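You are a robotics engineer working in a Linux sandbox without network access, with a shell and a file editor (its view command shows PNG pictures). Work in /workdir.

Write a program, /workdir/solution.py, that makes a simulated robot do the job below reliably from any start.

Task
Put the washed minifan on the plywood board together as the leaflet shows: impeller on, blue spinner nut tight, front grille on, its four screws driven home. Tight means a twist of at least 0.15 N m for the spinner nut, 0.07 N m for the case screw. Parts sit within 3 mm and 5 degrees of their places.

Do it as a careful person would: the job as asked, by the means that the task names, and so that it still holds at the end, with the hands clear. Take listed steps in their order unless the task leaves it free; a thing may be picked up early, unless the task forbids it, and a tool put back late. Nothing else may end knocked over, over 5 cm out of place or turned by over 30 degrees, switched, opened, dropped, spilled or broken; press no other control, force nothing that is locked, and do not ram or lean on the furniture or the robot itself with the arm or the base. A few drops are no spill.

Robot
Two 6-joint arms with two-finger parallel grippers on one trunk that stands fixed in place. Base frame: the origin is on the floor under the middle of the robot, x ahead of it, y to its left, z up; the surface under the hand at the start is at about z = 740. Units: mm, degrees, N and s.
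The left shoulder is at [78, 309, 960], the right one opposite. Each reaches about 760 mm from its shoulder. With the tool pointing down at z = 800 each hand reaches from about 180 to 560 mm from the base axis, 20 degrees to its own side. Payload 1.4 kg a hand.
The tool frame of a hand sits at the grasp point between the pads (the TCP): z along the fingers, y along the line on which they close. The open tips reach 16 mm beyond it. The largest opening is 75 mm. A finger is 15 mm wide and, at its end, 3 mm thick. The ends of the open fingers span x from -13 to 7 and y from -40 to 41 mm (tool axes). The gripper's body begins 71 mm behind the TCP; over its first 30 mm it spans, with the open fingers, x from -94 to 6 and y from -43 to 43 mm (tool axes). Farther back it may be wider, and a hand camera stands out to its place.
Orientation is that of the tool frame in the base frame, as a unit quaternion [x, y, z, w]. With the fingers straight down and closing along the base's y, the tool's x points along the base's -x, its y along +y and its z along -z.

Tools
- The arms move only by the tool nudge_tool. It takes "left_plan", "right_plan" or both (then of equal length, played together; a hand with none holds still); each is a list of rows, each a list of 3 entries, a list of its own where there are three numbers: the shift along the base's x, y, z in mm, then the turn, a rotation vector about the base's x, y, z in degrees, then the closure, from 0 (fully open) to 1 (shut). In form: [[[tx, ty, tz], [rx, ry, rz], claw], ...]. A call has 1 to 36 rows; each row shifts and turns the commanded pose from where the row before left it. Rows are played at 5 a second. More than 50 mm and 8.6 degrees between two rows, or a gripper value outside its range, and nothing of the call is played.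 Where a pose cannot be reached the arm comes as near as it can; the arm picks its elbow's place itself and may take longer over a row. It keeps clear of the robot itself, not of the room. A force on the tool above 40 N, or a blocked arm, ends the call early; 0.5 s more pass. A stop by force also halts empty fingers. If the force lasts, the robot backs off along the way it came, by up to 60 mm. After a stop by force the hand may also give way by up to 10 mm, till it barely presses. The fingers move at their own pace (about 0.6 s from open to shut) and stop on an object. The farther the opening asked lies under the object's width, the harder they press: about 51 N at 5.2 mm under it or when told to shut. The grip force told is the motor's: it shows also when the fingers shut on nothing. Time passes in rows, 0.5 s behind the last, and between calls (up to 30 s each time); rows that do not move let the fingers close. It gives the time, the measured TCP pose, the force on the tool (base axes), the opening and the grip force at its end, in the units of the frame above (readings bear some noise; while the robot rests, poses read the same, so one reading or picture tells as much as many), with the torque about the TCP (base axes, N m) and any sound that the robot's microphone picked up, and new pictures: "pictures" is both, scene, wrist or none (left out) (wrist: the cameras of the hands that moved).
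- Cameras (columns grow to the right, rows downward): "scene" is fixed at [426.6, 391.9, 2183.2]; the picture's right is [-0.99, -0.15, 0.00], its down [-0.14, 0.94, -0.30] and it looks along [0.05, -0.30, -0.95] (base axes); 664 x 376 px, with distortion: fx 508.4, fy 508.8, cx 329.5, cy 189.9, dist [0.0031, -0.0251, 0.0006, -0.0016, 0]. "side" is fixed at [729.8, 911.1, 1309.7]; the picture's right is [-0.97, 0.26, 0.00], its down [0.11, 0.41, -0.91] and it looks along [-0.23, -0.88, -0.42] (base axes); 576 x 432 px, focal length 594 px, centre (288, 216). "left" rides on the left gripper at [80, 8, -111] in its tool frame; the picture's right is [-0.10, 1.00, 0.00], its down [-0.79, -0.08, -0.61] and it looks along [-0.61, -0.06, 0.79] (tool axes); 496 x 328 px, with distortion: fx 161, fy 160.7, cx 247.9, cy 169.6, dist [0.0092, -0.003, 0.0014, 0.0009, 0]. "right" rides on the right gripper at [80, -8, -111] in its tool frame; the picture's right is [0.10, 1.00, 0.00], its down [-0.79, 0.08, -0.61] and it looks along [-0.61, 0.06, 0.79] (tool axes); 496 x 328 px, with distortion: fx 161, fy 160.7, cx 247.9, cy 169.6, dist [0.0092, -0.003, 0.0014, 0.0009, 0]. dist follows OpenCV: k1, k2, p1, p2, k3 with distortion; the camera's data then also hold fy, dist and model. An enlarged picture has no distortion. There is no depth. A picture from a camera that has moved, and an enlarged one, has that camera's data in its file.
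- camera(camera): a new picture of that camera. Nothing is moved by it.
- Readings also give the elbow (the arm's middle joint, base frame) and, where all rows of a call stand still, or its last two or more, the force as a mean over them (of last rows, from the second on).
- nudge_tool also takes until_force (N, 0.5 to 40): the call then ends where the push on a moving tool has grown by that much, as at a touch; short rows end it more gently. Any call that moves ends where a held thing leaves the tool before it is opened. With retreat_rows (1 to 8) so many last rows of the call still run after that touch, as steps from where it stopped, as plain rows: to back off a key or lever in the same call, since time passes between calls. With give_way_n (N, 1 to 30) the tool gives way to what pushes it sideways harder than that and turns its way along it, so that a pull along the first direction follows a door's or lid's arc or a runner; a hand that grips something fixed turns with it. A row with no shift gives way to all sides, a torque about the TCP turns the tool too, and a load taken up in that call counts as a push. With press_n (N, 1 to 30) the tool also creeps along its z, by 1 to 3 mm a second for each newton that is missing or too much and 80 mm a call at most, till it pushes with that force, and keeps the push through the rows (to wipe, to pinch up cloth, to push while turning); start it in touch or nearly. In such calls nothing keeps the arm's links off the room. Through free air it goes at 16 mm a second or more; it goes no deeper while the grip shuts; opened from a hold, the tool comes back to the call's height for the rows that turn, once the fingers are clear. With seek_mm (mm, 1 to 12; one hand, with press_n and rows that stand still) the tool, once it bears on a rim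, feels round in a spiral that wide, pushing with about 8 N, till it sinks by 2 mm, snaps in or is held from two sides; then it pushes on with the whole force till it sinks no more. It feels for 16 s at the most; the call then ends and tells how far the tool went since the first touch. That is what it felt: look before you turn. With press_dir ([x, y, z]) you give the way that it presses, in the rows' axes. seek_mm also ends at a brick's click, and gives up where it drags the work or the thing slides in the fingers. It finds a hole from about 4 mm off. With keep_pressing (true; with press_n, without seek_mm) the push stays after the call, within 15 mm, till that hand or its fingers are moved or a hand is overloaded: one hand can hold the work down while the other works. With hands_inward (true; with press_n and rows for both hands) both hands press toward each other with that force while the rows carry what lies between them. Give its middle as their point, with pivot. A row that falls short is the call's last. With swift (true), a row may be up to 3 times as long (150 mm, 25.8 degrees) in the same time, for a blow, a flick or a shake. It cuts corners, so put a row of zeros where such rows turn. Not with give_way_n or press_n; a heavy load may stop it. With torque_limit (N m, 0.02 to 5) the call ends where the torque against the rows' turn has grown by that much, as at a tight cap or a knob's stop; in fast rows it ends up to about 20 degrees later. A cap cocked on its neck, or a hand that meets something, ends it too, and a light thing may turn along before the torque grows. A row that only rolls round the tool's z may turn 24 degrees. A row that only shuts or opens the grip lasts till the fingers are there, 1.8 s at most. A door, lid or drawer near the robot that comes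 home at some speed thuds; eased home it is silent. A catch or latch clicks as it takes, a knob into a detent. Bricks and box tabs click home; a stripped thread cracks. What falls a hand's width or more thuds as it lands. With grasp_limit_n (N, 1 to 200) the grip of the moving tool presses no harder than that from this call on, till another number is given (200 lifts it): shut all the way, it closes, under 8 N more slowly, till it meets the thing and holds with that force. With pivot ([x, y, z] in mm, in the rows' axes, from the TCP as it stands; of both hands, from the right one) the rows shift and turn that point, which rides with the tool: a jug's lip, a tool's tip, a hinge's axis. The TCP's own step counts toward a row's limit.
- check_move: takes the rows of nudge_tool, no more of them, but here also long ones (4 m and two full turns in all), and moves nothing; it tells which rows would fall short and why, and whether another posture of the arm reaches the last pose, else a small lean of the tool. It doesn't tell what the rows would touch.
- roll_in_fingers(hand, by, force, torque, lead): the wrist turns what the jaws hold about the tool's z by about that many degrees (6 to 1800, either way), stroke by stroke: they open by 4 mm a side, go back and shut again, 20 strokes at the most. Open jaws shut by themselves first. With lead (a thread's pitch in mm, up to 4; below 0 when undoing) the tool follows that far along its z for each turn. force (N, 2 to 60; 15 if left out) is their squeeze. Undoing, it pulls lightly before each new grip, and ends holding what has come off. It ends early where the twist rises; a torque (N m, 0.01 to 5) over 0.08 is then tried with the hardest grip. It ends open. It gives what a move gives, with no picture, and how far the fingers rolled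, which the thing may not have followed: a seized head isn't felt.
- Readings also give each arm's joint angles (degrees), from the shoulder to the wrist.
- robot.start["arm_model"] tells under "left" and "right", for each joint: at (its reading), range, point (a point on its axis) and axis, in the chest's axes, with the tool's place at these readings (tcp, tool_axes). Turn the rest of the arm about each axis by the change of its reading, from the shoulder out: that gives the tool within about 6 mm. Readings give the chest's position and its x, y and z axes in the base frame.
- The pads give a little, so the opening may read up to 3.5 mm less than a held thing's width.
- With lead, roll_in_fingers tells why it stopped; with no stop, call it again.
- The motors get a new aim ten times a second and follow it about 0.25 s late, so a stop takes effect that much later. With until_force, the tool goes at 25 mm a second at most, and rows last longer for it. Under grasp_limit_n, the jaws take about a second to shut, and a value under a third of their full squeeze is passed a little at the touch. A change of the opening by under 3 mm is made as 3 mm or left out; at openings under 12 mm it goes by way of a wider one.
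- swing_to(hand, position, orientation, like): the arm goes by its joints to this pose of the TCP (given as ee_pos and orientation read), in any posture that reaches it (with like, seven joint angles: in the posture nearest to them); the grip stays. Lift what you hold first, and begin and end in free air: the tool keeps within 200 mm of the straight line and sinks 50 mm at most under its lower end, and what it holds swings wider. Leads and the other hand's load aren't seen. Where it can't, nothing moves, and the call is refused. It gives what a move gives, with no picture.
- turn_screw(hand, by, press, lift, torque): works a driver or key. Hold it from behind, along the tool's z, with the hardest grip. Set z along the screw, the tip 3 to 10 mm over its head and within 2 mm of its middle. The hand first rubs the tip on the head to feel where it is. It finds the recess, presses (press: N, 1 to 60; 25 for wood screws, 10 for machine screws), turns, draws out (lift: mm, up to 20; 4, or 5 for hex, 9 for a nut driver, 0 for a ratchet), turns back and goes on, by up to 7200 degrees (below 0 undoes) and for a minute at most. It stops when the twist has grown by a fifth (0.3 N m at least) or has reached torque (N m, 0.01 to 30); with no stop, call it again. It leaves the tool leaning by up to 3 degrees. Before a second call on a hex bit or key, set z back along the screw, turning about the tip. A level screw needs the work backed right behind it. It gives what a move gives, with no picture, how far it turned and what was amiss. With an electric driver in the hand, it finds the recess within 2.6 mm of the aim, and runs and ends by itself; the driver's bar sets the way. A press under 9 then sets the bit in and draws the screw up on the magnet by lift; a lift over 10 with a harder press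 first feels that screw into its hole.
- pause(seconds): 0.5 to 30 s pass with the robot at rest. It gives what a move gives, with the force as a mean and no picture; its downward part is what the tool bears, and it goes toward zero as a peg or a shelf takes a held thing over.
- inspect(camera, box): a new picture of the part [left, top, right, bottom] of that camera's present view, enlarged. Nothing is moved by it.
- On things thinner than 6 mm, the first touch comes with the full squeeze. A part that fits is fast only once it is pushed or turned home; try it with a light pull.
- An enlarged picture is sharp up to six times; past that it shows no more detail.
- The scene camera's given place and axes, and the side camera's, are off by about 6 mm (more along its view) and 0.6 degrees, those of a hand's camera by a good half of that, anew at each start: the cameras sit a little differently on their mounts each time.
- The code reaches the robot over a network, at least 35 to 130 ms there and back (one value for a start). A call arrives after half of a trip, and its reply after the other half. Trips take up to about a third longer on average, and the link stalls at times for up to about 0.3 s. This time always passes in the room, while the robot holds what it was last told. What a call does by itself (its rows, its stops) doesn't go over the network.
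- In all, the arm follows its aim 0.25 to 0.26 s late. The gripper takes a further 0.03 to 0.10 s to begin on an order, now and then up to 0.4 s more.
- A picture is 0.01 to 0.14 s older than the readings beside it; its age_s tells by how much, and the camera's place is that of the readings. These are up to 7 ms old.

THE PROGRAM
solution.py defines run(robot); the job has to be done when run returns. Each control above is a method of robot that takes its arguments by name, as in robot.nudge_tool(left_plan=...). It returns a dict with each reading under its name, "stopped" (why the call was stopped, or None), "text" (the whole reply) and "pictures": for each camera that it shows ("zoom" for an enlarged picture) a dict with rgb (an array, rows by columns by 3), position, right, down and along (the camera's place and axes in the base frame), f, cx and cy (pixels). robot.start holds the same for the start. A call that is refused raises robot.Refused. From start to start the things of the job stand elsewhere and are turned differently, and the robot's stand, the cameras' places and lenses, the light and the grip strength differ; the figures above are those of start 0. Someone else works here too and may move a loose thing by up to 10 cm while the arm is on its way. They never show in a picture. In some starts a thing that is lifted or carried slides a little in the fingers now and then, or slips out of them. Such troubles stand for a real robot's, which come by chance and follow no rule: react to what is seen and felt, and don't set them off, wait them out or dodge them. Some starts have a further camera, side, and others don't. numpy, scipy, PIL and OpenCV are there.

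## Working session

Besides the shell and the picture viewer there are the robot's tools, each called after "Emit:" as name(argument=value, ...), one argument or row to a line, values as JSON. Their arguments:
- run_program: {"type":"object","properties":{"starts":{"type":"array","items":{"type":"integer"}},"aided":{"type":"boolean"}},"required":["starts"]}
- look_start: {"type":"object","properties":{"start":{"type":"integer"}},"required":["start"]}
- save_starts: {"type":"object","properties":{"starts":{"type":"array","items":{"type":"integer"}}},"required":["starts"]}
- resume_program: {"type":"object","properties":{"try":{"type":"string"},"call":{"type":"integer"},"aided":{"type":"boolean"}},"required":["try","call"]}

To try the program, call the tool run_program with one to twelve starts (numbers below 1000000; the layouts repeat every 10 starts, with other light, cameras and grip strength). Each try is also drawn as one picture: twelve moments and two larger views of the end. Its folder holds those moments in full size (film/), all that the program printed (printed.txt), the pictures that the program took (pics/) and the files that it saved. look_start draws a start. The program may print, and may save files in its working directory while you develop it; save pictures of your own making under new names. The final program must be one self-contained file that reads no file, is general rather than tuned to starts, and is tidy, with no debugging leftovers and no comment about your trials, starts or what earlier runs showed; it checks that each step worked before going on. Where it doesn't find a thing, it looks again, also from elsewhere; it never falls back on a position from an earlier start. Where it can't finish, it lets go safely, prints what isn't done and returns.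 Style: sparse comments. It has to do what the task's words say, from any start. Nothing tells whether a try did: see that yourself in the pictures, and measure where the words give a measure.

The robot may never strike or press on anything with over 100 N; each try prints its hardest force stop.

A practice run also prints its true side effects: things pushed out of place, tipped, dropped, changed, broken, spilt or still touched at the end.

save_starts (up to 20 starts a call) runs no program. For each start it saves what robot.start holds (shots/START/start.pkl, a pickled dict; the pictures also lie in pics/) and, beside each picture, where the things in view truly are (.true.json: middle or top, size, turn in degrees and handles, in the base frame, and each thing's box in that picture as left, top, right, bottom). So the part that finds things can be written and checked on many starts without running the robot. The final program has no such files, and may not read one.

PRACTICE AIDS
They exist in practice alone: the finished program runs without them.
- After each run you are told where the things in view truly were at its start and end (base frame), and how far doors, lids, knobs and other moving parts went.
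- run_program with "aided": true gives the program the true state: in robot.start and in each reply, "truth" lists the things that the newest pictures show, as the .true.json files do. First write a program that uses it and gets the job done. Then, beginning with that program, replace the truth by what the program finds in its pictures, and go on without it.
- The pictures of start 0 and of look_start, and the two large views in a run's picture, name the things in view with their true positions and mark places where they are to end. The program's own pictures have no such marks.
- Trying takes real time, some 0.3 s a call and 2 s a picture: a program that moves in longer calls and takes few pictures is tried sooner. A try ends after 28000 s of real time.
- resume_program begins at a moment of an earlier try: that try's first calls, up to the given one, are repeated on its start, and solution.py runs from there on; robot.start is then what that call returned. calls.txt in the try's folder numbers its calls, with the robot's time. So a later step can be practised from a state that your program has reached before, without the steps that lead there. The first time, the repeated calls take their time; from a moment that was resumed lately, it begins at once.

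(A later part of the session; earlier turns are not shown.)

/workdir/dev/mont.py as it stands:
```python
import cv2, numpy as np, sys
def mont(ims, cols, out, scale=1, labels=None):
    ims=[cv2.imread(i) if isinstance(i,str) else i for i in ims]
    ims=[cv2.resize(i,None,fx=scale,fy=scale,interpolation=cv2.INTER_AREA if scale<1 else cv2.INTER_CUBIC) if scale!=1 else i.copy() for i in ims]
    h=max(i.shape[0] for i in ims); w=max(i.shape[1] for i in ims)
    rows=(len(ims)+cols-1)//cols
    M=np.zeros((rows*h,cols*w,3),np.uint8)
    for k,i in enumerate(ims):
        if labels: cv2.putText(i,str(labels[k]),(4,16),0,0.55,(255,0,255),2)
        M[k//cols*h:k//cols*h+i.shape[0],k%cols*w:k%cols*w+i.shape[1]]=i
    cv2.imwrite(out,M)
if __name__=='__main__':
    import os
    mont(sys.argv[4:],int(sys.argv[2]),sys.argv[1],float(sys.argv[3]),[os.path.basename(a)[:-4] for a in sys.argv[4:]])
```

View /workdir/v/a.png

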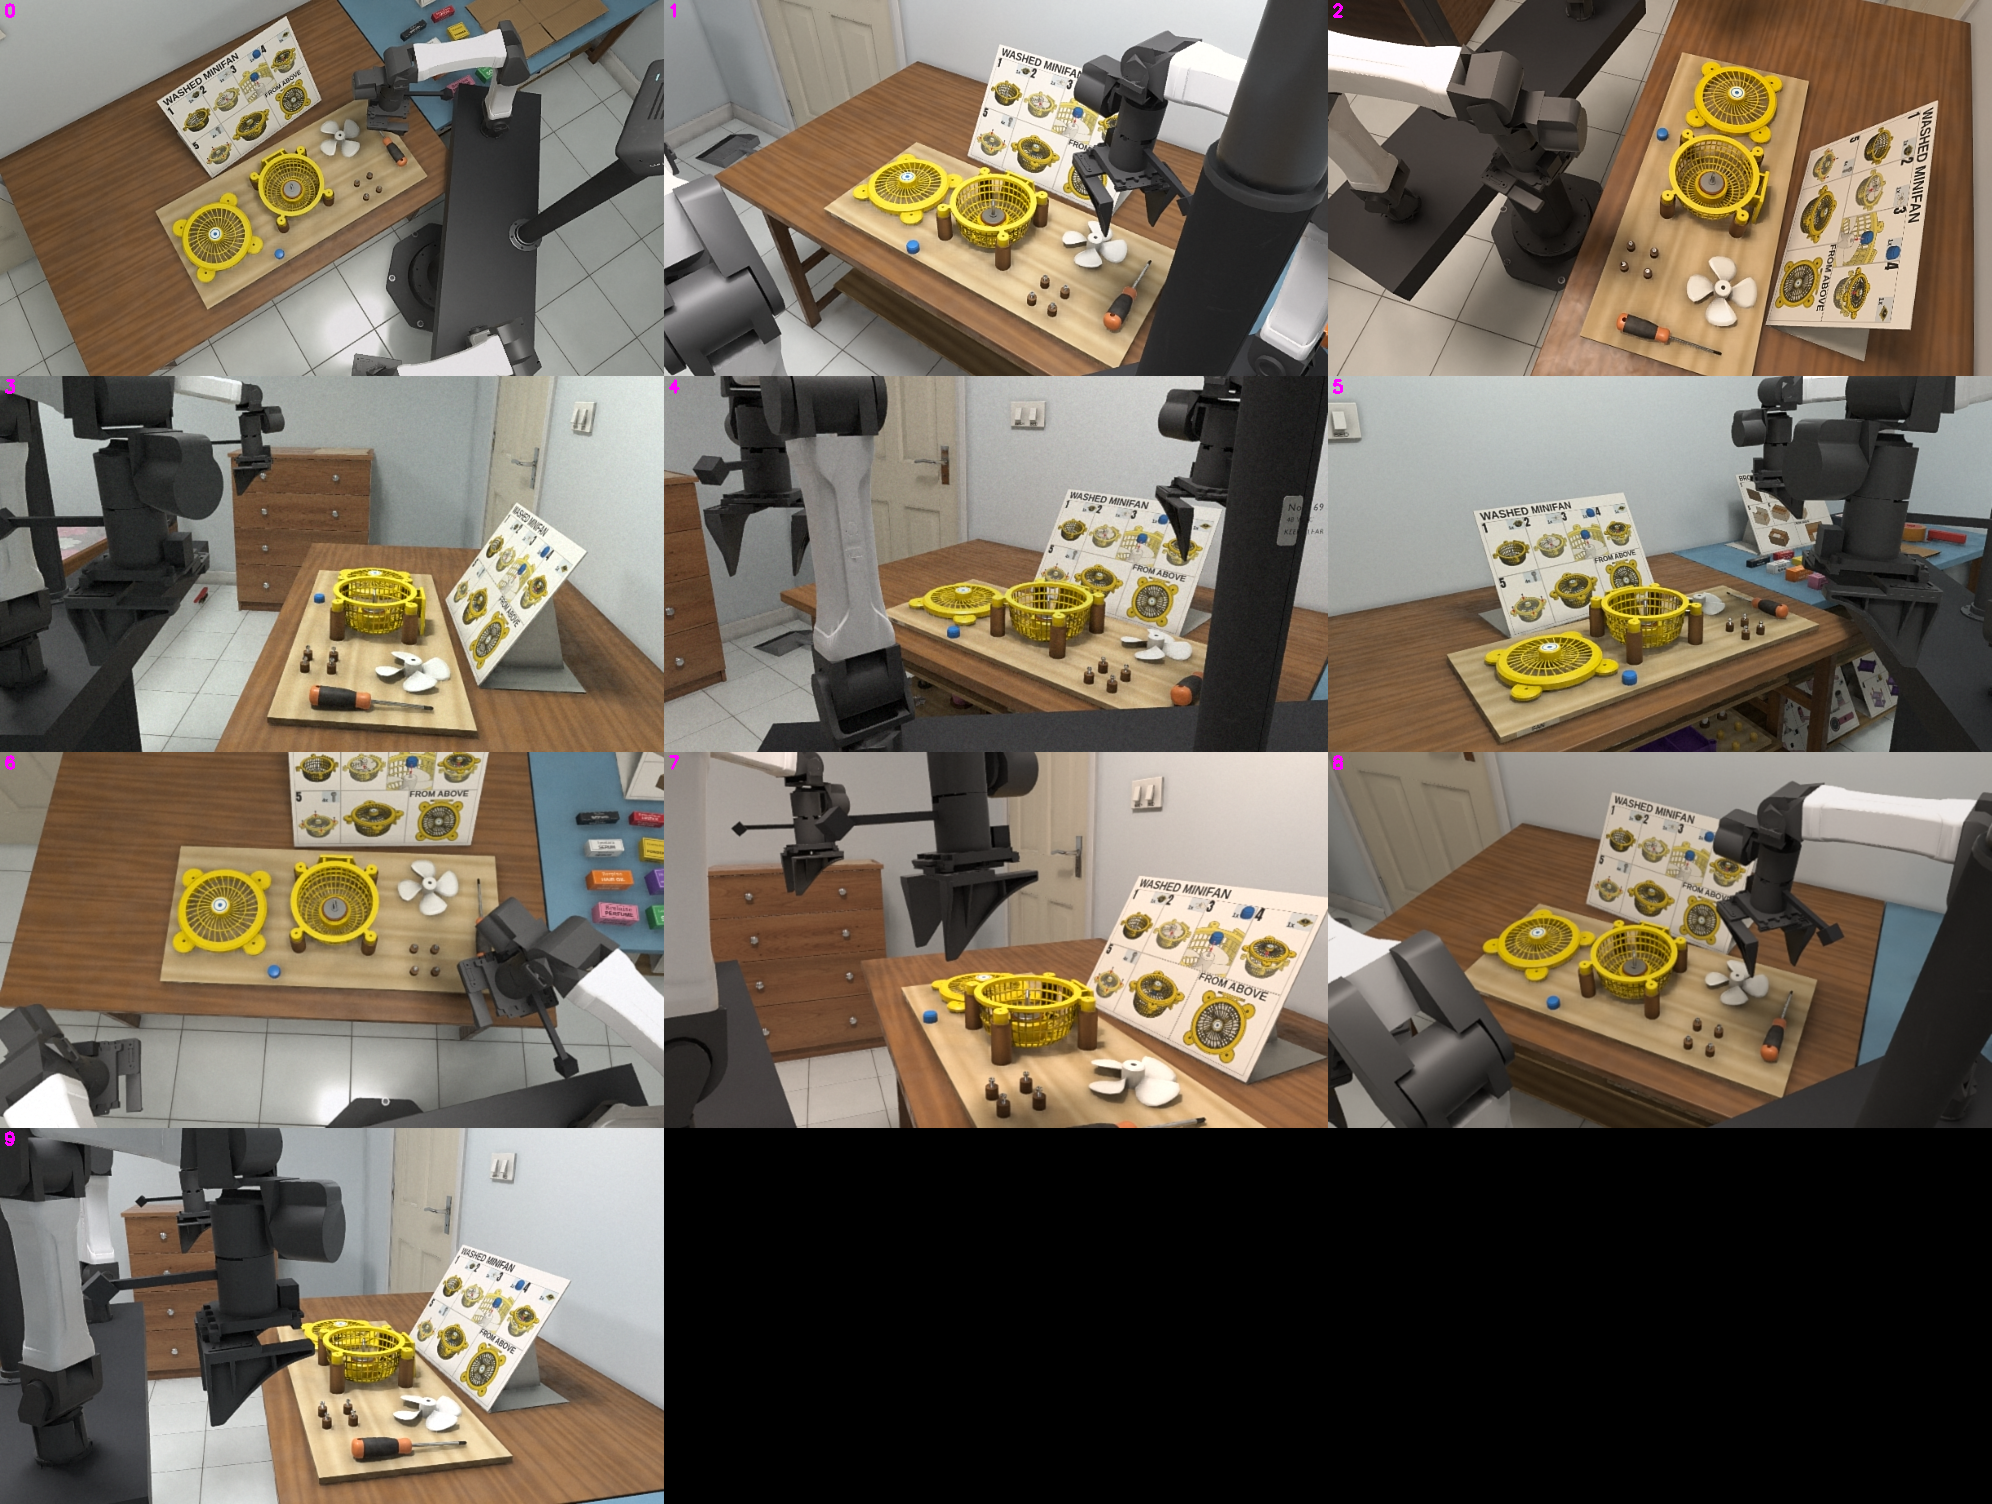

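View /workdir/v/b.png

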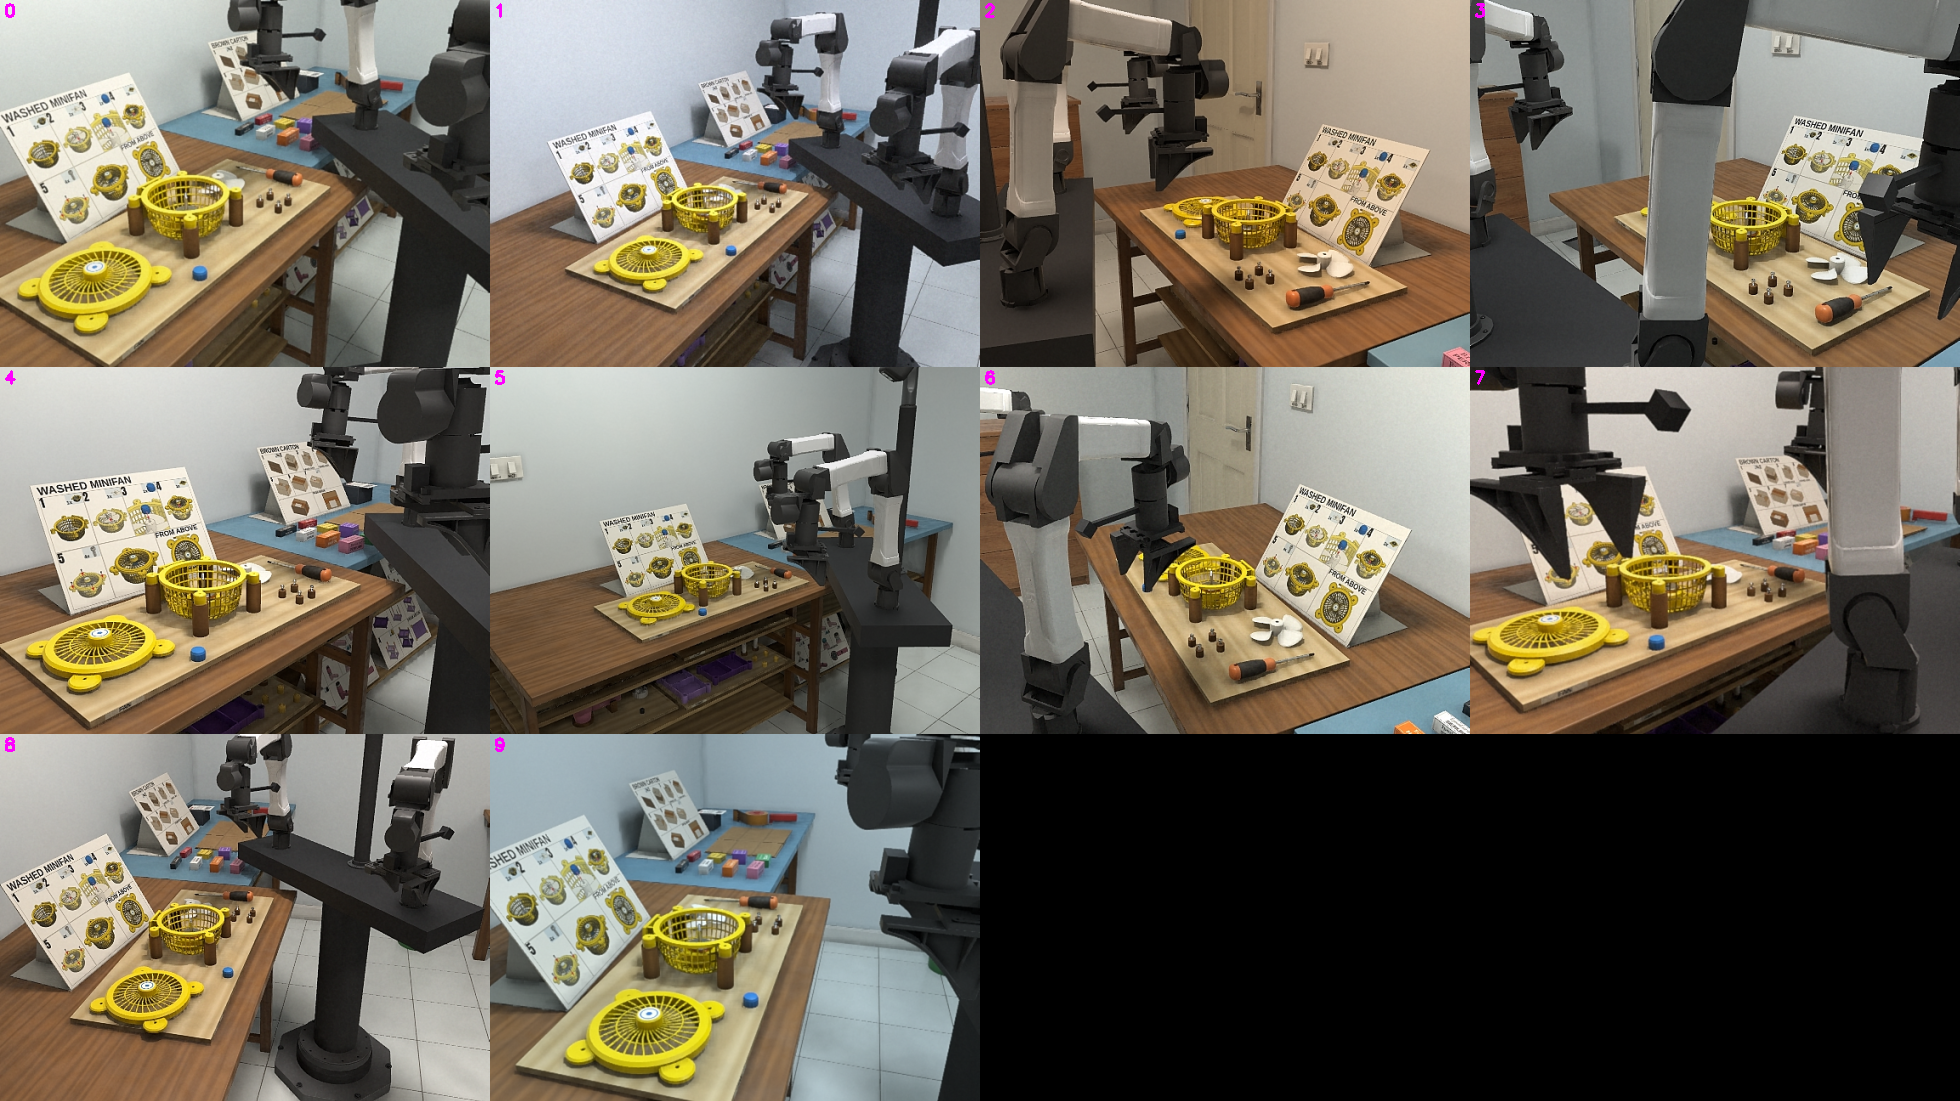

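```bash
cd /workdir; cat > solution.py <<'E'
import numpy as np, cv2
def run(robot):
    def z(cam, P, r, name):
        p=robot.start['pictures'][cam]
        d=np.array(P)-p['position']
        zz=d@p['along']; u=p['cx']+p['f']*(d@p['right'])/zz; v=p['cy']+p['f']*(d@p['down'])/zz
        s=p['f']*r/zz
        H,W=p['rgb'].shape[:2]
        box=[int(max(0,u-s)),int(max(0,v-s*.75)),int(min(W,u+s)),int(min(H,v+s*.75))]
        try:
            o=robot.inspect(camera=cam,box=box)
            print(name,cam,box,o['pictures']['zoom']['rgb'].shape,{k:v for k,v in o['pictures']['zoom'].items() if k!='rgb'})
            cv2.imwrite(f'z_{name}_{cam}.png',o['pictures']['zoom']['rgb'][...,::-1])
        except Exception as e: print(name,cam,e)
    th={}
    for t in robot.start['truth']: th.setdefault(t['name'],t)
    print(list(th))
    for cam in ['scene','side']:
        for n,r in [('motor cage',140),('front grille',140),('fan impeller',90),('spinner nut',40),('case screw',70),('cross screwdriver',120)]:
            if n in th: z(cam,th[n]['centre'],r,n.split()[-1])
        c=np.array(th['fan impeller']['centre']); a=np.radians(th['fan impeller']['yaw'])
        ex=np.array([np.cos(a),np.sin(a),0]); ey=np.array([-np.sin(a),np.cos(a),0])
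        for i,(dx,dz) in enumerate([(-220,170),(-50,170),(-220,50),(-50,50)]):
            z(cam,c+ex*dx+ey*(150+dz*.7)+[0,0,dz],130,f'leaf{i}')
        z(cam,c+ex*-140+ey*220+[0,0,110],280,f'leafall')
E
```

```text
(no output)
```

Emit:
run_program(
  starts=[4,7],
  aided=true,
)

```text
start 4: the program ran to its end; ended at 1 s after 22 calls; force stops 0; side effects: none; picture: runs/002_start4/film.png
truly, at the start (base frame, mm): fan impeller middle [525.0, -180.0, 769.0], turned -135.0 degrees; front grille middle [796.0, 199.0, 773.0], turned -135.0 degrees; spinner nut middle [618.0, 223.0, 763.0], turned -77.0 degrees; case screw middle [443.0, -50.0, 773.0], turned -135.0 degrees; case screw middle [407.0, -14.0, 773.0], turned -135.0 degrees; case screw middle [411.0, -82.0, 773.0], turned -135.0 degrees; case screw middle [376.0, -46.0, 773.0], turned -135.0 degrees; cross screwdriver middle [390.0, -209.0, 769.0], turned -45.0 degrees; perfume box middle [195.0, -441.0, 758.0], turned -138.0 degrees; motor cage middle [626.0, 16.0, 797.0], turned -135.0 degrees; hair oil box middle [255.0, -501.0, 757.0], turned -133.0 degrees
truly, at the end (base frame, mm): fan impeller middle [525.0, -180.0, 769.0], turned -135.0 degrees; front grille middle [796.0, 199.0, 773.0], turned -135.0 degrees; spinner nut middle [618.0, 223.0, 763.0], turned -77.0 degrees; case screw middle [443.0, -50.0, 773.0], turned -135.0 degrees; case screw middle [407.0, -14.0, 773.0], turned -135.0 degrees; case screw middle [411.0, -82.0, 773.0], turned -135.0 degrees; case screw middle [376.0, -46.0, 773.0], turned -135.0 degrees; cross screwdriver middle [390.0, -209.0, 769.0], turned -45.0 degrees; perfume box middle [195.0, -441.0, 758.0], turned -138.0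 degrees; motor cage middle [626.0, 16.0, 797.0], turned -135.0 degrees; hair oil box middle [255.0, -501.0, 757.0], turned -133.0 degrees
(432, 576, 3) {'position': array([ 555.3, 1012.5, 1211.5]), 'right': array([-0.9997,  0.0236,  0.    ]), 'down': array([ 0.0073,  0.3103, -0.9506]), 'along': array([-0.0224, -0.9503, -0.3104]), 'f': 4021.5, 'cx': 284.6, 'cy': 56.8, 'age_s': 0.037}
nut side [206, 317, 260, 357] (432, 576, 3) {'position': array([ 555.3, 1012.5, 1211.5]), 'right': array([-0.9997,  0.0236,  0.    ]), 'down': array([ 0.0073,  0.3103, -0.9506]), 'along': array([-0.0224, -0.9503, -0.3104]), 'f': 6330.2, 'cx': 874.7, 'cy': -1074.7, 'age_s': 0.03}
screw side [296, 233, 369, 287] (432, 576, 3) {'position': array([ 555.3, 1012.5, 1211.5]), 'right': array([-0.9997,  0.0236,  0.    ]), 'down': array([ 0.0073,  0.3103, -0.9506]), 'along': array([-0.0224, -0.9503, -0.3104]), 'f': 4682.6, 'cx': -63.1, 'cy': -131.2, 'age_s': 0.047}
screwdriver side [295, 193, 404, 275] (432, 576, 3) {'position': array([ 555.3, 1012.5, 1211.5]), 'right': array([-0.9997,  0.0236,  0.    ]), 'down': array([ 0.0073,  0.3103, -0.9506]), 'along': array([-0.0224, -0.9503, -0.3104]), 'f': 3126.5, 'cx': -36.0, 'cy': 121.2, 'age_s': 0.04}
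leaf0 side [61, 112, 185, 205] (432, 576, 3) {'position': array([ 555.3, 1012.5, 1211.5]), 'right': array([-0.9997,  0.0236,  0.    ]), 'down': array([ 0.0073,  0.3103, -0.9506]), 'along': array([-0.0224, -0.9503, -0.3104]), 'f': 2756.7, 'cx': 1054.5, 'cy': 483.1, 'age_s': 0.034}
leaf1 side [132, 104, 245, 189] (432, 576, 3) {'position': array([ 555.3, 1012.5, 1211.5]), 'right': array([-0.9997,  0.0236,  0.    ]), 'down': array([ 0.0073,  0.3103, -0.9506]), 'along': array([-0.0224, -0.9503, -0.3104]), 'f': 3016.1, 'cx': 793.7, 'cy': 569.2, 'age_s': 0.037}
leaf2 side [87, 174, 213, 269] (432, 576, 3) {'position': array([ 555.3, 1012.5, 1211.5]), 'right': array([-0.9997,  0.0236,  0.    ]), 'down': array([ 0.0073,  0.3103, -0.9506]), 'along': array([-0.0224, -0.9503, -0.3104]), 'f': 2698.7, 'cx': 915.5, 'cy': 191.0, 'age_s': 0.031}
leaf3 side [157, 161, 271, 247] (432, 576, 3) {'position': array([ 555.3, 1012.5, 1211.5]), 'right': array([-0.9997,  0.0236,  0.    ]), 'down': array([ 0.0073,  0.3103, -0.9506]), 'along': array([-0.0224, -0.9503, -0.3104]), 'f': 2981.1, 'cx': 659.7, 'cy': 276.3, 'age_s': 0.025}
leafall side [41, 86, 300, 280] (432, 576, 3) {'position': array([ 555.3, 1012.5, 1211.5]), 'right': array([-0.9997,  0.0236,  0.    ]), 'down': array([ 0.0073,  0.3103, -0.9506]), 'along': array([-0.0224, -0.9503, -0.3104]), 'f': 1319.8, 'cx': 549.3, 'cy': 289.4, 'age_s': 0.018}

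start 7: the program ran to its end; ended at 1 s after 22 calls; force stops 0; side effects: none; picture: runs/002_start7/film.png
truly, at the start (base frame, mm): fan impeller middle [614.0, -230.0, 769.0], turned -101.0 degrees; front grille middle [630.0, 236.0, 773.0], turned -101.0 degrees; spinner nut middle [465.0, 151.0, 763.0], turned -26.0 degrees; case screw middle [474.0, -167.0, 773.0], turned -101.0 degrees; case screw middle [425.0, -157.0, 773.0], turned -101.0 degrees; case screw middle [465.0, -211.0, 773.0], turned -101.0 degrees; case screw middle [416.0, -201.0, 773.0], turned -101.0 degrees; cross screwdriver middle [518.0, -328.0, 769.0], turned -11.0 degrees; motor cage middle [590.0, -11.0, 797.0], turned -101.0 degrees; fan board middle [581.0, -10.0, 780.0], turned -101.0 degrees
truly, at the end (base frame, mm): fan impeller middle [614.0, -230.0, 769.0], turned -101.0 degrees; front grille middle [630.0, 236.0, 773.0], turned -101.0 degrees; spinner nut middle [465.0, 151.0, 763.0], turned -26.0 degrees; case screw middle [474.0, -167.0, 773.0], turned -101.0 degrees; case screw middle [425.0, -157.0, 773.0], turned -101.0 degrees; case screw middle [465.0, -211.0, 773.0], turned -101.0 degrees; case screw middle [416.0, -201.0, 773.0], turned -101.0 degrees; cross screwdriver middle [518.0, -328.0, 769.0], turned -11.0 degrees; motor cage middle [590.0, -11.0, 797.0], turned -101.0 degrees; fan board middle [581.0, -10.0, 780.0], turned -101.0 degrees
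 (432, 576, 3) {'position': array([ -49.3,  715.2, 1111. ]), 'right': array([-0.8154, -0.5789,  0.    ]), 'down': array([-0.1386,  0.1952, -0.9709]), 'along': array([ 0.5621, -0.7917, -0.2394]), 'f': 3831.5, 'cx': 271.4, 'cy': 40.6, 'age_s': 0.043}
nut side [194, 305, 250, 347] (432, 576, 3) {'position': array([ -49.3,  715.2, 1111. ]), 'right': array([-0.8154, -0.5789,  0.    ]), 'down': array([-0.1386,  0.1952, -0.9709]), 'along': array([ 0.5621, -0.7917, -0.2394]), 'f': 5952.5, 'cx': 966.9, 'cy': -915.4, 'age_s': 0.036}
screw side [295, 232, 371, 289] (432, 576, 3) {'position': array([ -49.3,  715.2, 1111. ]), 'right': array([-0.8154, -0.5789,  0.    ]), 'down': array([-0.1386,  0.1952, -0.9709]), 'along': array([ 0.5621, -0.7917, -0.2394]), 'f': 4386.1, 'cx': -53.1, 'cy': -121.3, 'age_s': 0.04}
screwdriver side [298, 197, 411, 281] (432, 576, 3) {'position': array([ -49.3,  715.2, 1111. ]), 'right': array([-0.8154, -0.5789,  0.    ]), 'down': array([-0.1386,  0.1952, -0.9709]), 'along': array([ 0.5621, -0.7917, -0.2394]), 'f': 2949.9, 'cx': -51.0, 'cy': 98.8, 'age_s': 0.034}
leaf0 side [62, 111, 187, 205] (432, 576, 3) {'position': array([ -49.3,  715.2, 1111. ]), 'right': array([-0.8154, -0.5789,  0.    ]), 'down': array([-0.1386,  0.1952, -0.9709]), 'along': array([ 0.5621, -0.7917, -0.2394]), 'f': 2659.6, 'cx': 1039.4, 'cy': 482.6, 'age_s': 0.037}
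leaf1 side [136, 108, 250, 193] (432, 576, 3) {'position': array([ -49.3,  715.2, 1111. ]), 'right': array([-0.8154, -0.5789,  0.    ]), 'down': array([-0.1386,  0.1952, -0.9709]), 'along': array([ 0.5621, -0.7917, -0.2394]), 'f': 2924.0, 'cx': 768.0, 'cy': 546.9, 'age_s': 0.031}
leaf2 side [85, 173, 213, 269] (432, 576, 3) {'position': array([ -49.3,  715.2, 1111. ]), 'right': array([-0.8154, -0.5789,  0.    ]), 'down': array([-0.1386,  0.1952, -0.9709]), 'along': array([ 0.5621, -0.7917, -0.2394]), 'f': 2604.2, 'cx': 913.5, 'cy': 193.5, 'age_s': 0.025}
leaf3 side [158, 164, 275, 252] (432, 576, 3) {'position': array([ -49.3,  715.2, 1111. ]), 'right': array([-0.8154, -0.5789,  0.    ]), 'down': array([-0.1386,  0.1952, -0.9709]), 'along': array([ 0.5621, -0.7917, -0.2394]), 'f': 2841.0, 'cx': 639.0, 'cy': 255.3, 'age_s': 0.018}
leafall side [41, 86, 303, 283] (432, 576, 3) {'position': array([ -49.3,  715.2, 1111. ]), 'right': array([-0.8154, -0.5789,  0.    ]), 'down': array([-0.1386,  0.1952, -0.9709]), 'along': array([ 0.5621, -0.7917, -0.2394]), 'f': 1269.1, 'cx': 542.4, 'cy': 285.1, 'age_s': 0.045}
```

```bash
cd /workdir; ls runs/002_start7 runs/002_start7/*/ | head -80; cd runs/002_start7; python3 ../../dev/mont.py ../../v/a.png 2 1.3 z_leaf0_scene.png z_leaf1_scene.png z_leaf2_scene.png z_leaf3_scene.png; python3 ../../dev/mont.py ../../v/b.png 3 1 z_cage_scene.png z_impeller_scene.png z_screw_scene.png z_grille_side.png z_nut_side.png z_cage_side.png; cp z_leafall_scene.png ../../v/c.png
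```

```text
runs/002_start7:
calls.txt
film
film.png
pics
printed.txt
solution.py
z_cage_scene.png
z_cage_side.png
z_grille_scene.png
z_grille_side.png
z_impeller_scene.png
z_impeller_side.png
z_leaf0_scene.png
z_leaf0_side.png
z_leaf1_scene.png
z_leaf1_side.png
z_leaf2_scene.png
z_leaf2_side.png
z_leaf3_scene.png
z_leaf3_side.png
z_leafall_scene.png
z_leafall_side.png
z_nut_scene.png
z_nut_side.png
z_screw_scene.png
z_screw_side.png
z_screwdriver_scene.png
z_screwdriver_side.png

runs/002_start7/film/:
00_0s.png
01_0s.png
02_0s.png
03_0s.png
04_0s.png
05_0s.png
06_1s.png
07_1s.png
08_1s.png
09_1s.png
10_1s.png
11_1s.png

runs/002_start7/pics/:
000_left.json
000_left.png
000_right.json
000_right.png
000_scene.json
000_scene.png
000_side.json
000_side.png
001_zoom.json
001_zoom.png
002_zoom.json
002_zoom.png
003_zoom.json
003_zoom.png
004_zoom.json
004_zoom.png
005_zoom.json
005_zoom.png
006_zoom.json
006_zoom.png
007_zoom.json
007_zoom.png
008_zoom.json
008_zoom.png
009_zoom.json
009_zoom.png
010_zoom.json
010_zoom.png
011_zoom.json
011_zoom.png
012_zoom.json
012_zoom.png
013_zoom.json
013_zoom.png
014_zoom.json
```

View /workdir/v/a.png

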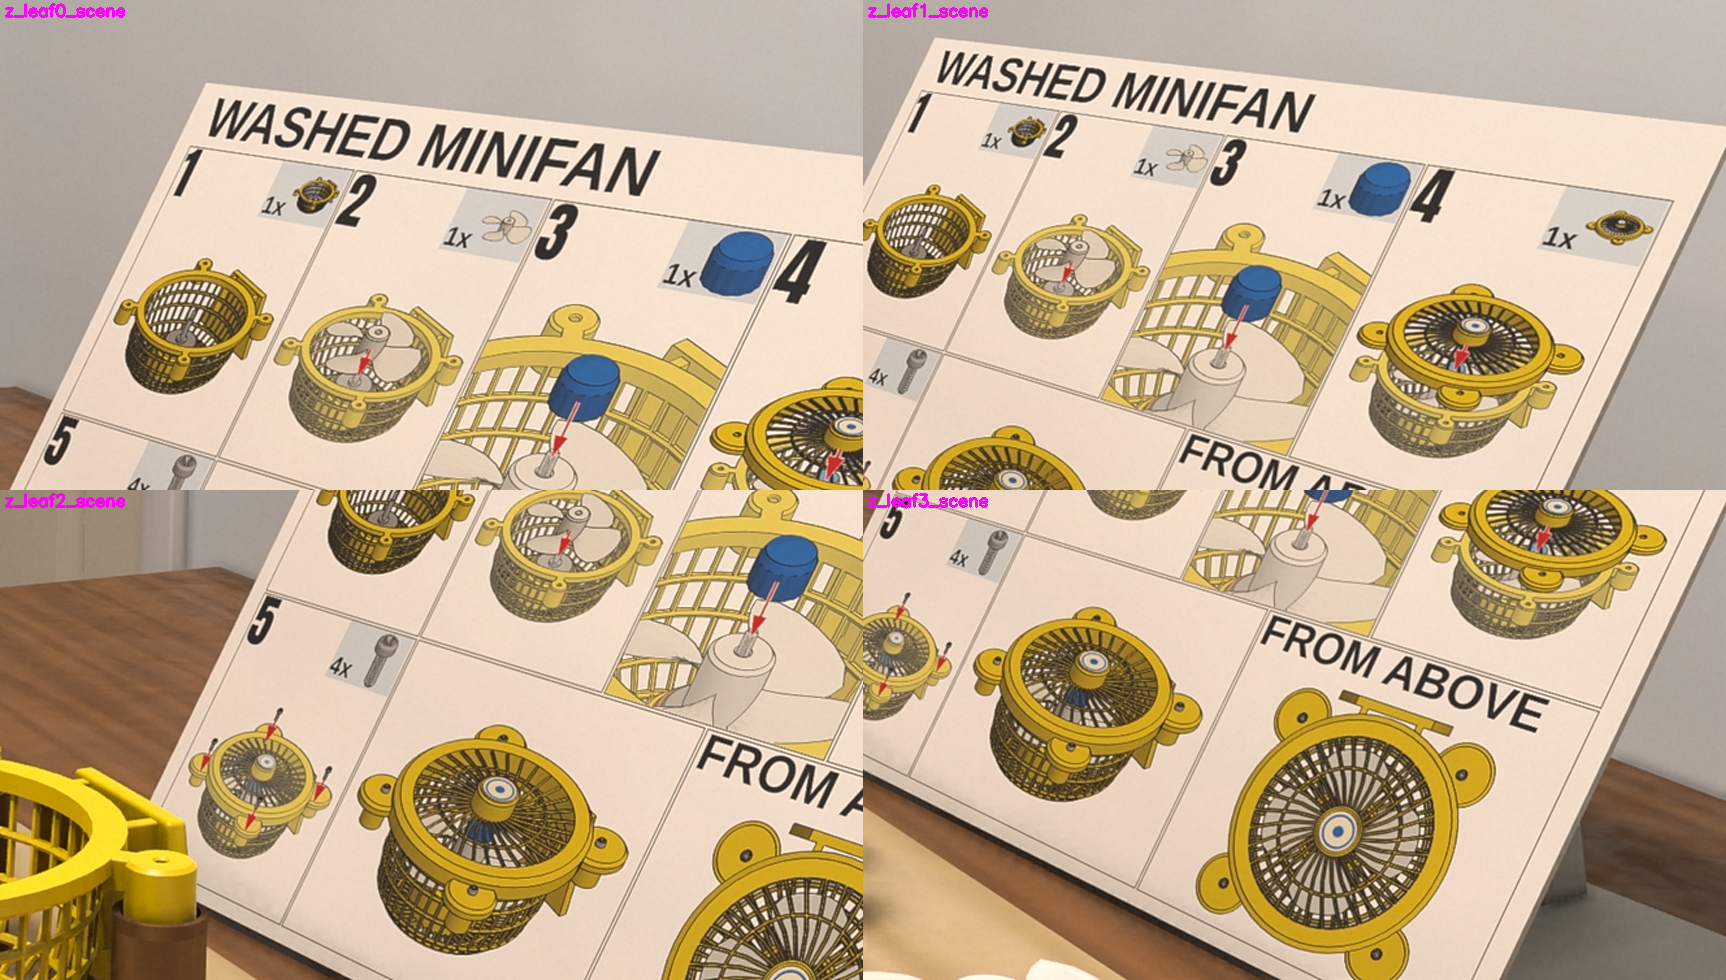

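View /workdir/v/b.png

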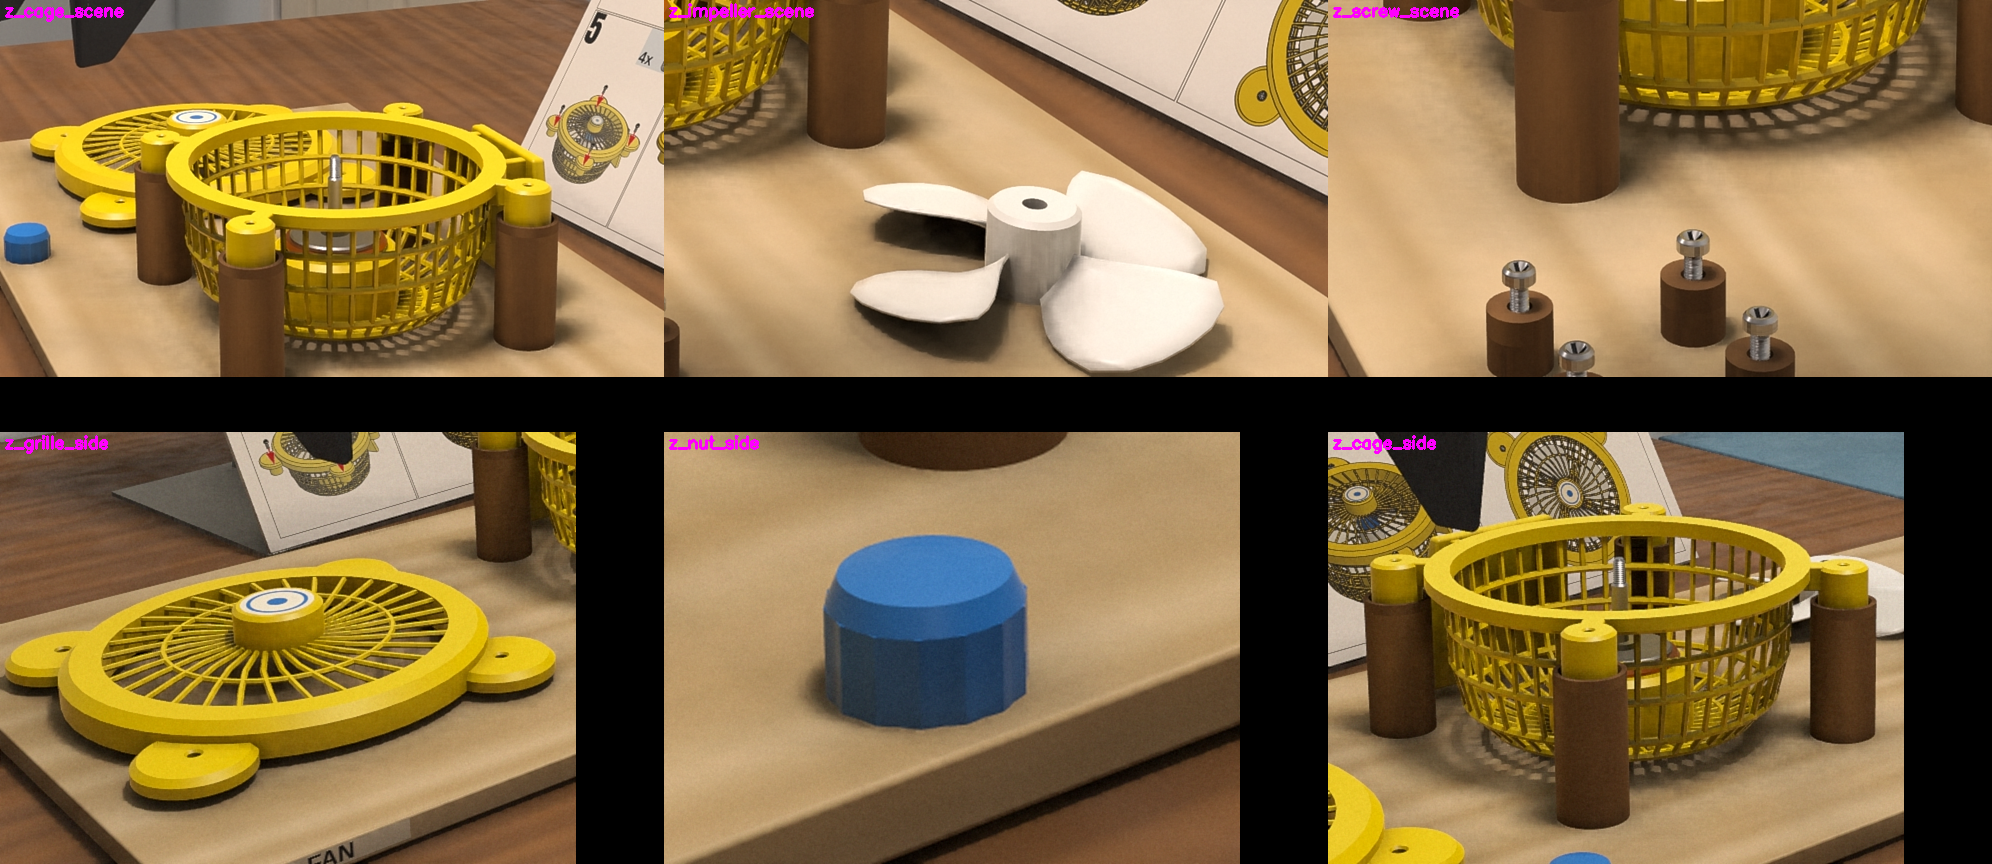

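```bash
cd /workdir; cat > dev/kin.py <<'E'
import numpy as np
from scipy.spatial.transform import Rotation as Rot
UP=np.array([0,0,1.])
BASE={'left':np.array([60.,300,960]),'right':np.array([60.,-300,960])}
def rot(v): return Rot.from_rotvec(np.radians(v)).as_matrix()
def rotvec(R): return np.degrees(Rot.from_matrix(R).as_rotvec())
def tool(yaw,lean=0,roll=0):
    return rot([0,0,yaw])@rot([0,-lean,0])@np.diag([-1.,1,-1])@rot([0,0,roll])
def ik(side,p,R):
    """joint angles (yaw, shoulder, elbow, pitch, side, roll) and stretch left"""
    w=p-R@[44,0,166.3]-BASE[side]
    a=np.arctan2(w[1],w[0]); e=np.array([np.cos(a),np.sin(a),0]); n=np.cross(UP,e)
    z=R[:,2]; s=z@n; d=z-s*n; d/=np.linalg.norm(d)
    j=w-74*d; r,h=j@e-20,j[2]; L=np.hypot(r,h)
    c=np.clip((L*L-264**2-252.2**2)/(2*264*252.2),-1,1); b=np.arccos(c)
    q2=np.degrees(np.arctan2(r,h)-np.arctan2(252.2*np.sin(b),264+252.2*c)); q4=np.degrees(b)+13.76
    pitch=np.degrees(np.arctan2(d@e,d[2]))%360
    x0=np.cross(n,d); y0=np.cross(z,x0)
    q7=np.degrees(np.arctan2(R[:,0]@y0,R[:,0]@x0))
    return np.array([np.degrees(a),q2,q4,pitch-q2-q4,np.degrees(np.arcsin(s)),q7]),516.2-L
E
python3 - <<'E'
import sys; sys.path.insert(0,'dev')
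from kin import *
import pickle,json
np.set_printoptions(precision=1,suppress=True,linewidth=150)
for i in [0,3,10]:
  s=pickle.load(open(f'shots/{i}/start.pkl','rb'))
  for side in BASE:
    print(ik(side,np.array(s[side+'_ee_pos']),Rot.from_quat(s[side+'_orientation']).as_matrix()),s[side+'_joint angles'])
for i in range(10):
    th={}
    for k in [i,i+10]:
      for c in ['scene','side','left','right']:
        for t in json.load(open(f'shots/{k}/pics/000_{c}.true.json'))['things']:
            th[t['name']]=t
    out=[]
    for n in ['motor cage','front grille','spinner nut','fan impeller','case screw','cross screwdriver']:
        c=np.array(th[n].get('handles',[th[n]['centre']])[0]); out.append(f"{n.split()[-1]} L{np.linalg.norm((c-BASE['left'])[:2]):.0f} R{np.linalg.norm((c-BASE['right'])[:2]):.0f}")
    print(i,th['motor cage']['centre'],th['motor cage']['yaw'],out)
for z in [770,840,860,1000]:
  for lean in [0,20,30,45,60,90]:
    print(z,lean,[max([r for r in range(200,800) if ik('right',BASE['right']*[1,1,0]+[r,0,z],tool(0,lean,roll))[1]>0]) for roll in [0,60,90,115]])
E
```

```text
(array([26.2,  4.9, 94.8, 80.1,  0.4, 26.1]), np.float64(123.77383792938156)) [-26.2, 4.9, 0.0, 94.8, 80.1, 90.5, -26.1]
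(array([14.8, 11.7, 86.6, 81.7,  0.1, 14.7]), np.float64(100.64843017282993)) [14.8, 11.7, 0.0, 86.5, 81.8, 89.9, 14.8]
(array([35.2,  4.7, 94.7, 80.4,  0.4, 34.9]), np.float64(123.30681758433082)) [-35.2, 4.6, 0.0, 94.7, 80.3, 90.4, -35.0]
(array([-31.2,   4.3,  95.4,  80. ,  -0.6, -31.1]), np.float64(125.3421203099769)) [-31.3, 4.3, 0.0, 95.4, 80.0, 90.6, -31.2]
(array([-41.1,  11.1,  87.3,  81.5,   0.2, -41. ]), np.float64(102.51525675516666)) [41.1, 11.1, 0.0, 87.2, 81.6, 90.2, 41.0]
(array([27.3,  9.5, 89.1, 81.3,  0.2, 27.4]), np.float64(107.6785023090419)) [27.3, 9.5, 0.0, 89.2, 81.3, 89.8, 27.4]
0 [606.0, -58.0, 797.0] -139.0 ['cage L653 R597', 'grille L754 R838', 'nut L571 R697', 'impeller L694 R434', 'screw L493 R399', 'screwdriver L580 R269']
1 [603.0, -33.0, 797.0] -138.0 ['cage L637 R605', 'grille L741 R847', 'nut L540 R691', 'impeller L677 R438', 'screw L477 R365', 'screwdriver L563 R277']
2 [547.0, 80.0, 797.0] -76.0 ['cage L534 R618', 'grille L421 R750', 'nut L351 R550', 'impeller L727 R631', 'screw L620 R430', 'screwdriver L745 R502']Traceback (most recent call last):
  File "<stdin>", line 17, in <module>
KeyError: 'motor cage'
```

```bash
cd /workdir; python3 - <<'E'
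import sys; sys.path.insert(0,'dev')
from kin import *
import pickle,json
np.set_printoptions(precision=1,suppress=True,linewidth=150)
for i in range(10):
    th={}
    for k in [i,i+10]:
      for c in ['scene','side','left','right']:
        for t in json.load(open(f'shots/{k}/pics/000_{c}.true.json'))['things']:
            th[t['name']]=t
    out=[]
    im=th['fan impeller']; R=rot([0,0,im['yaw']])
    cage=np.array(im['centre'])+R@[-210,-65,0]
    if 'motor cage' not in th: th['motor cage']={'centre':cage.round().tolist(),'yaw':im['yaw']}
    for n in ['motor cage','front grille','spinner nut','fan impeller','case screw','cross screwdriver']:
        c=np.array(th[n].get('handles',[th[n]['centre']])[0]); out.append(f"{n.split()[-1]} L{np.linalg.norm((c-BASE['left'])[:2]):.0f} R{np.linalg.norm((c-BASE['right'])[:2]):.0f} {(R.T@(c-np.array(th['motor cage']['centre'])))[:2].round()}")
    print(i,th['motor cage']['centre'],th['motor cage']['yaw'],out, [(R.T@(BASE[s]-np.array(th['motor cage']['centre'])))[:2].round() for s in BASE])
for z in [770,840,860,1000]:
  for lean in [0,20,30,45,60,90]:
    print(z,lean,[max([r for r in range(200,800) if ik('right',BASE['right']*[1,1,0]+[r,0,z],tool(0,lean,roll))[1]>0]) for roll in [0,60,90,115]])
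E
```

```text
0 [606.0, -58.0, 797.0] -139.0 ['cage L653 R597 [0. 0.]', 'grille L754 R838 [-250.   -8.]', 'nut L571 R697 [-126. -145.]', 'impeller L694 R434 [210.  65.]', 'screw L493 R399 [ 174. -135.]', 'screwdriver L580 R269 [324. -67.]'] [array([ 177., -628.]), array([ 571., -176.])]
1 [603.0, -33.0, 797.0] -138.0 ['cage L637 R605 [0. 0.]', 'grille L741 R847 [-250.   -7.]', 'nut L540 R691 [-109. -155.]', 'impeller L677 R438 [210.  66.]', 'screw L477 R365 [ 219. -135.]', 'screwdriver L563 R277 [324. -67.]'] [array([ 181., -611.]), array([ 582., -165.])]
2 [547.0, 80.0, 797.0] -76.0 ['cage L534 R618 [0. 0.]', 'grille L421 R750 [-250.   -7.]', 'nut L351 R550 [-108. -148.]', 'impeller L727 R631 [211.  65.]', 'screw L620 R430 [ 220. -135.]', 'screwdriver L745 R502 [325. -68.]'] [array([-331., -419.]), array([ 251., -564.])]
3 [610.0, 108.0, 769.0] -95.0 ['cage L583 R685 [0. 0.]', 'grille L568 R867 [-250.   -7.]', 'nut L420 R688 [-127. -145.]', 'impeller L722 R626 [210.  65.]', 'screw L561 R445 [ 218. -136.]', 'screwdriver L682 R463 [324. -68.]'] [array([-143., -565.]), array([ 454., -512.])]
4 [626.0, 16.0, 797.0] -135.0 ['cage L633 R648 [0. 0.]', 'grille L743 R889 [-250.   -9.]', 'nut L563 R765 [-141. -152.]', 'impeller L668 R480 [210.  67.]', 'screw L469 R405 [ 221. -133.]', 'screwdriver L551 R318 [326. -64.]'] [array([ 199., -601.]), array([ 624., -177.])]
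5 [612.0, -62.0, 797.0] -139.0 ['cage L660 R601 [0. 0.]', 'grille L743 R809 [-216.   -7.]', 'nut L577 R699 [-125. -146.]', 'impeller L702 R440 [210.  66.]', 'screw L503 R356 [ 220. -134.]', 'screwdriver L589 R274 [325. -65.]'] [array([ 179., -635.]), array([ 573., -183.])]
6 [616.0, 23.0, 797.0] -105.0 ['cage L621 R643 [0. 0.]', 'grille L612 R834 [-250.  -10.]', 'nut L463 R657 [-124. -146.]', 'impeller L754 R576 [210.  68.]', 'screw L588 R398 [ 221. -132.]', 'screwdriver L706 R411 [326. -64.]'] [array([-124., -609.]), array([ 456., -453.])]
7 [590.0, -11.0, 797.0] -101.0 ['cage L615 R604 [0. 0.]', 'grille L574 R782 [-250.   -8.]', 'nut L432 R606 [-135. -154.]', 'impeller L767 R558 [210.  65.]', 'screw L615 R370 [ 220. -135.]', 'screwdriver L737 R403 [325. -66.]'] [array([-204., -580.]), array([ 385., -465.])]
8 [603.0, -11.0, 797.0] -137.0 ['cage L626 R615 [0. 0.]', 'grille L759 R877 [-266.   12.]', 'nut L549 R720 [-126. -145.]', 'impeller L664 R445 [210.  65.]', 'screw L464 R376 [ 219. -135.]', 'screwdriver L550 R286 [324. -66.]'] [array([ 185., -598.]), array([ 594., -159.])]
9 [634.0, 13.0, 797.0] -99.0 ['cage L642 R654 [0. 0.]', 'grille L605 R824 [-250.   -9.]', 'nut L472 R643 [-125. -145.]', 'impeller L790 R615 [210.  68.]', 'screw L633 R424 [ 221. -133.]', 'screwdriver L754 R460 [325. -64.]'] [array([-194., -612.]), array([ 399., -518.])]
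770 0 [489, 510, 531, 550]
770 20 [574, 594, 615, 633]
770 30 [616, 635, 654, 670]
770 45 [674, 689, 704, 716]
770 60 [721, 729, 737, 745]
770 90 [755, 747, 738, 731]
840 0 [477, 498, 520, 539]
840 20 [562, 583, 605, 624]
840 30 [606, 626, 646, 664]
840 45 [668, 685, 701, 716]
840 60 [720, 731, 742, 751]
840 90 [770, 765, 760, 756]
860 0 [472, 493, 514, 533]
860 20 [557, 578, 600, 620]
860 30 [601, 621, 643, 661]
860 45 [665, 682, 699, 714]
860 60 [719, 730, 742, 752]
860 90 [773, 769, 765, 761]
1000 0 [409, 429, 451, 470]
1000 20 [493, 517, 542, 564]
1000 30 [541, 566, 590, 612]
1000 45 [615, 637, 659, 678]
1000 60 [682, 699, 717, 731]
1000 90 [769, 771, 773, 774]
```

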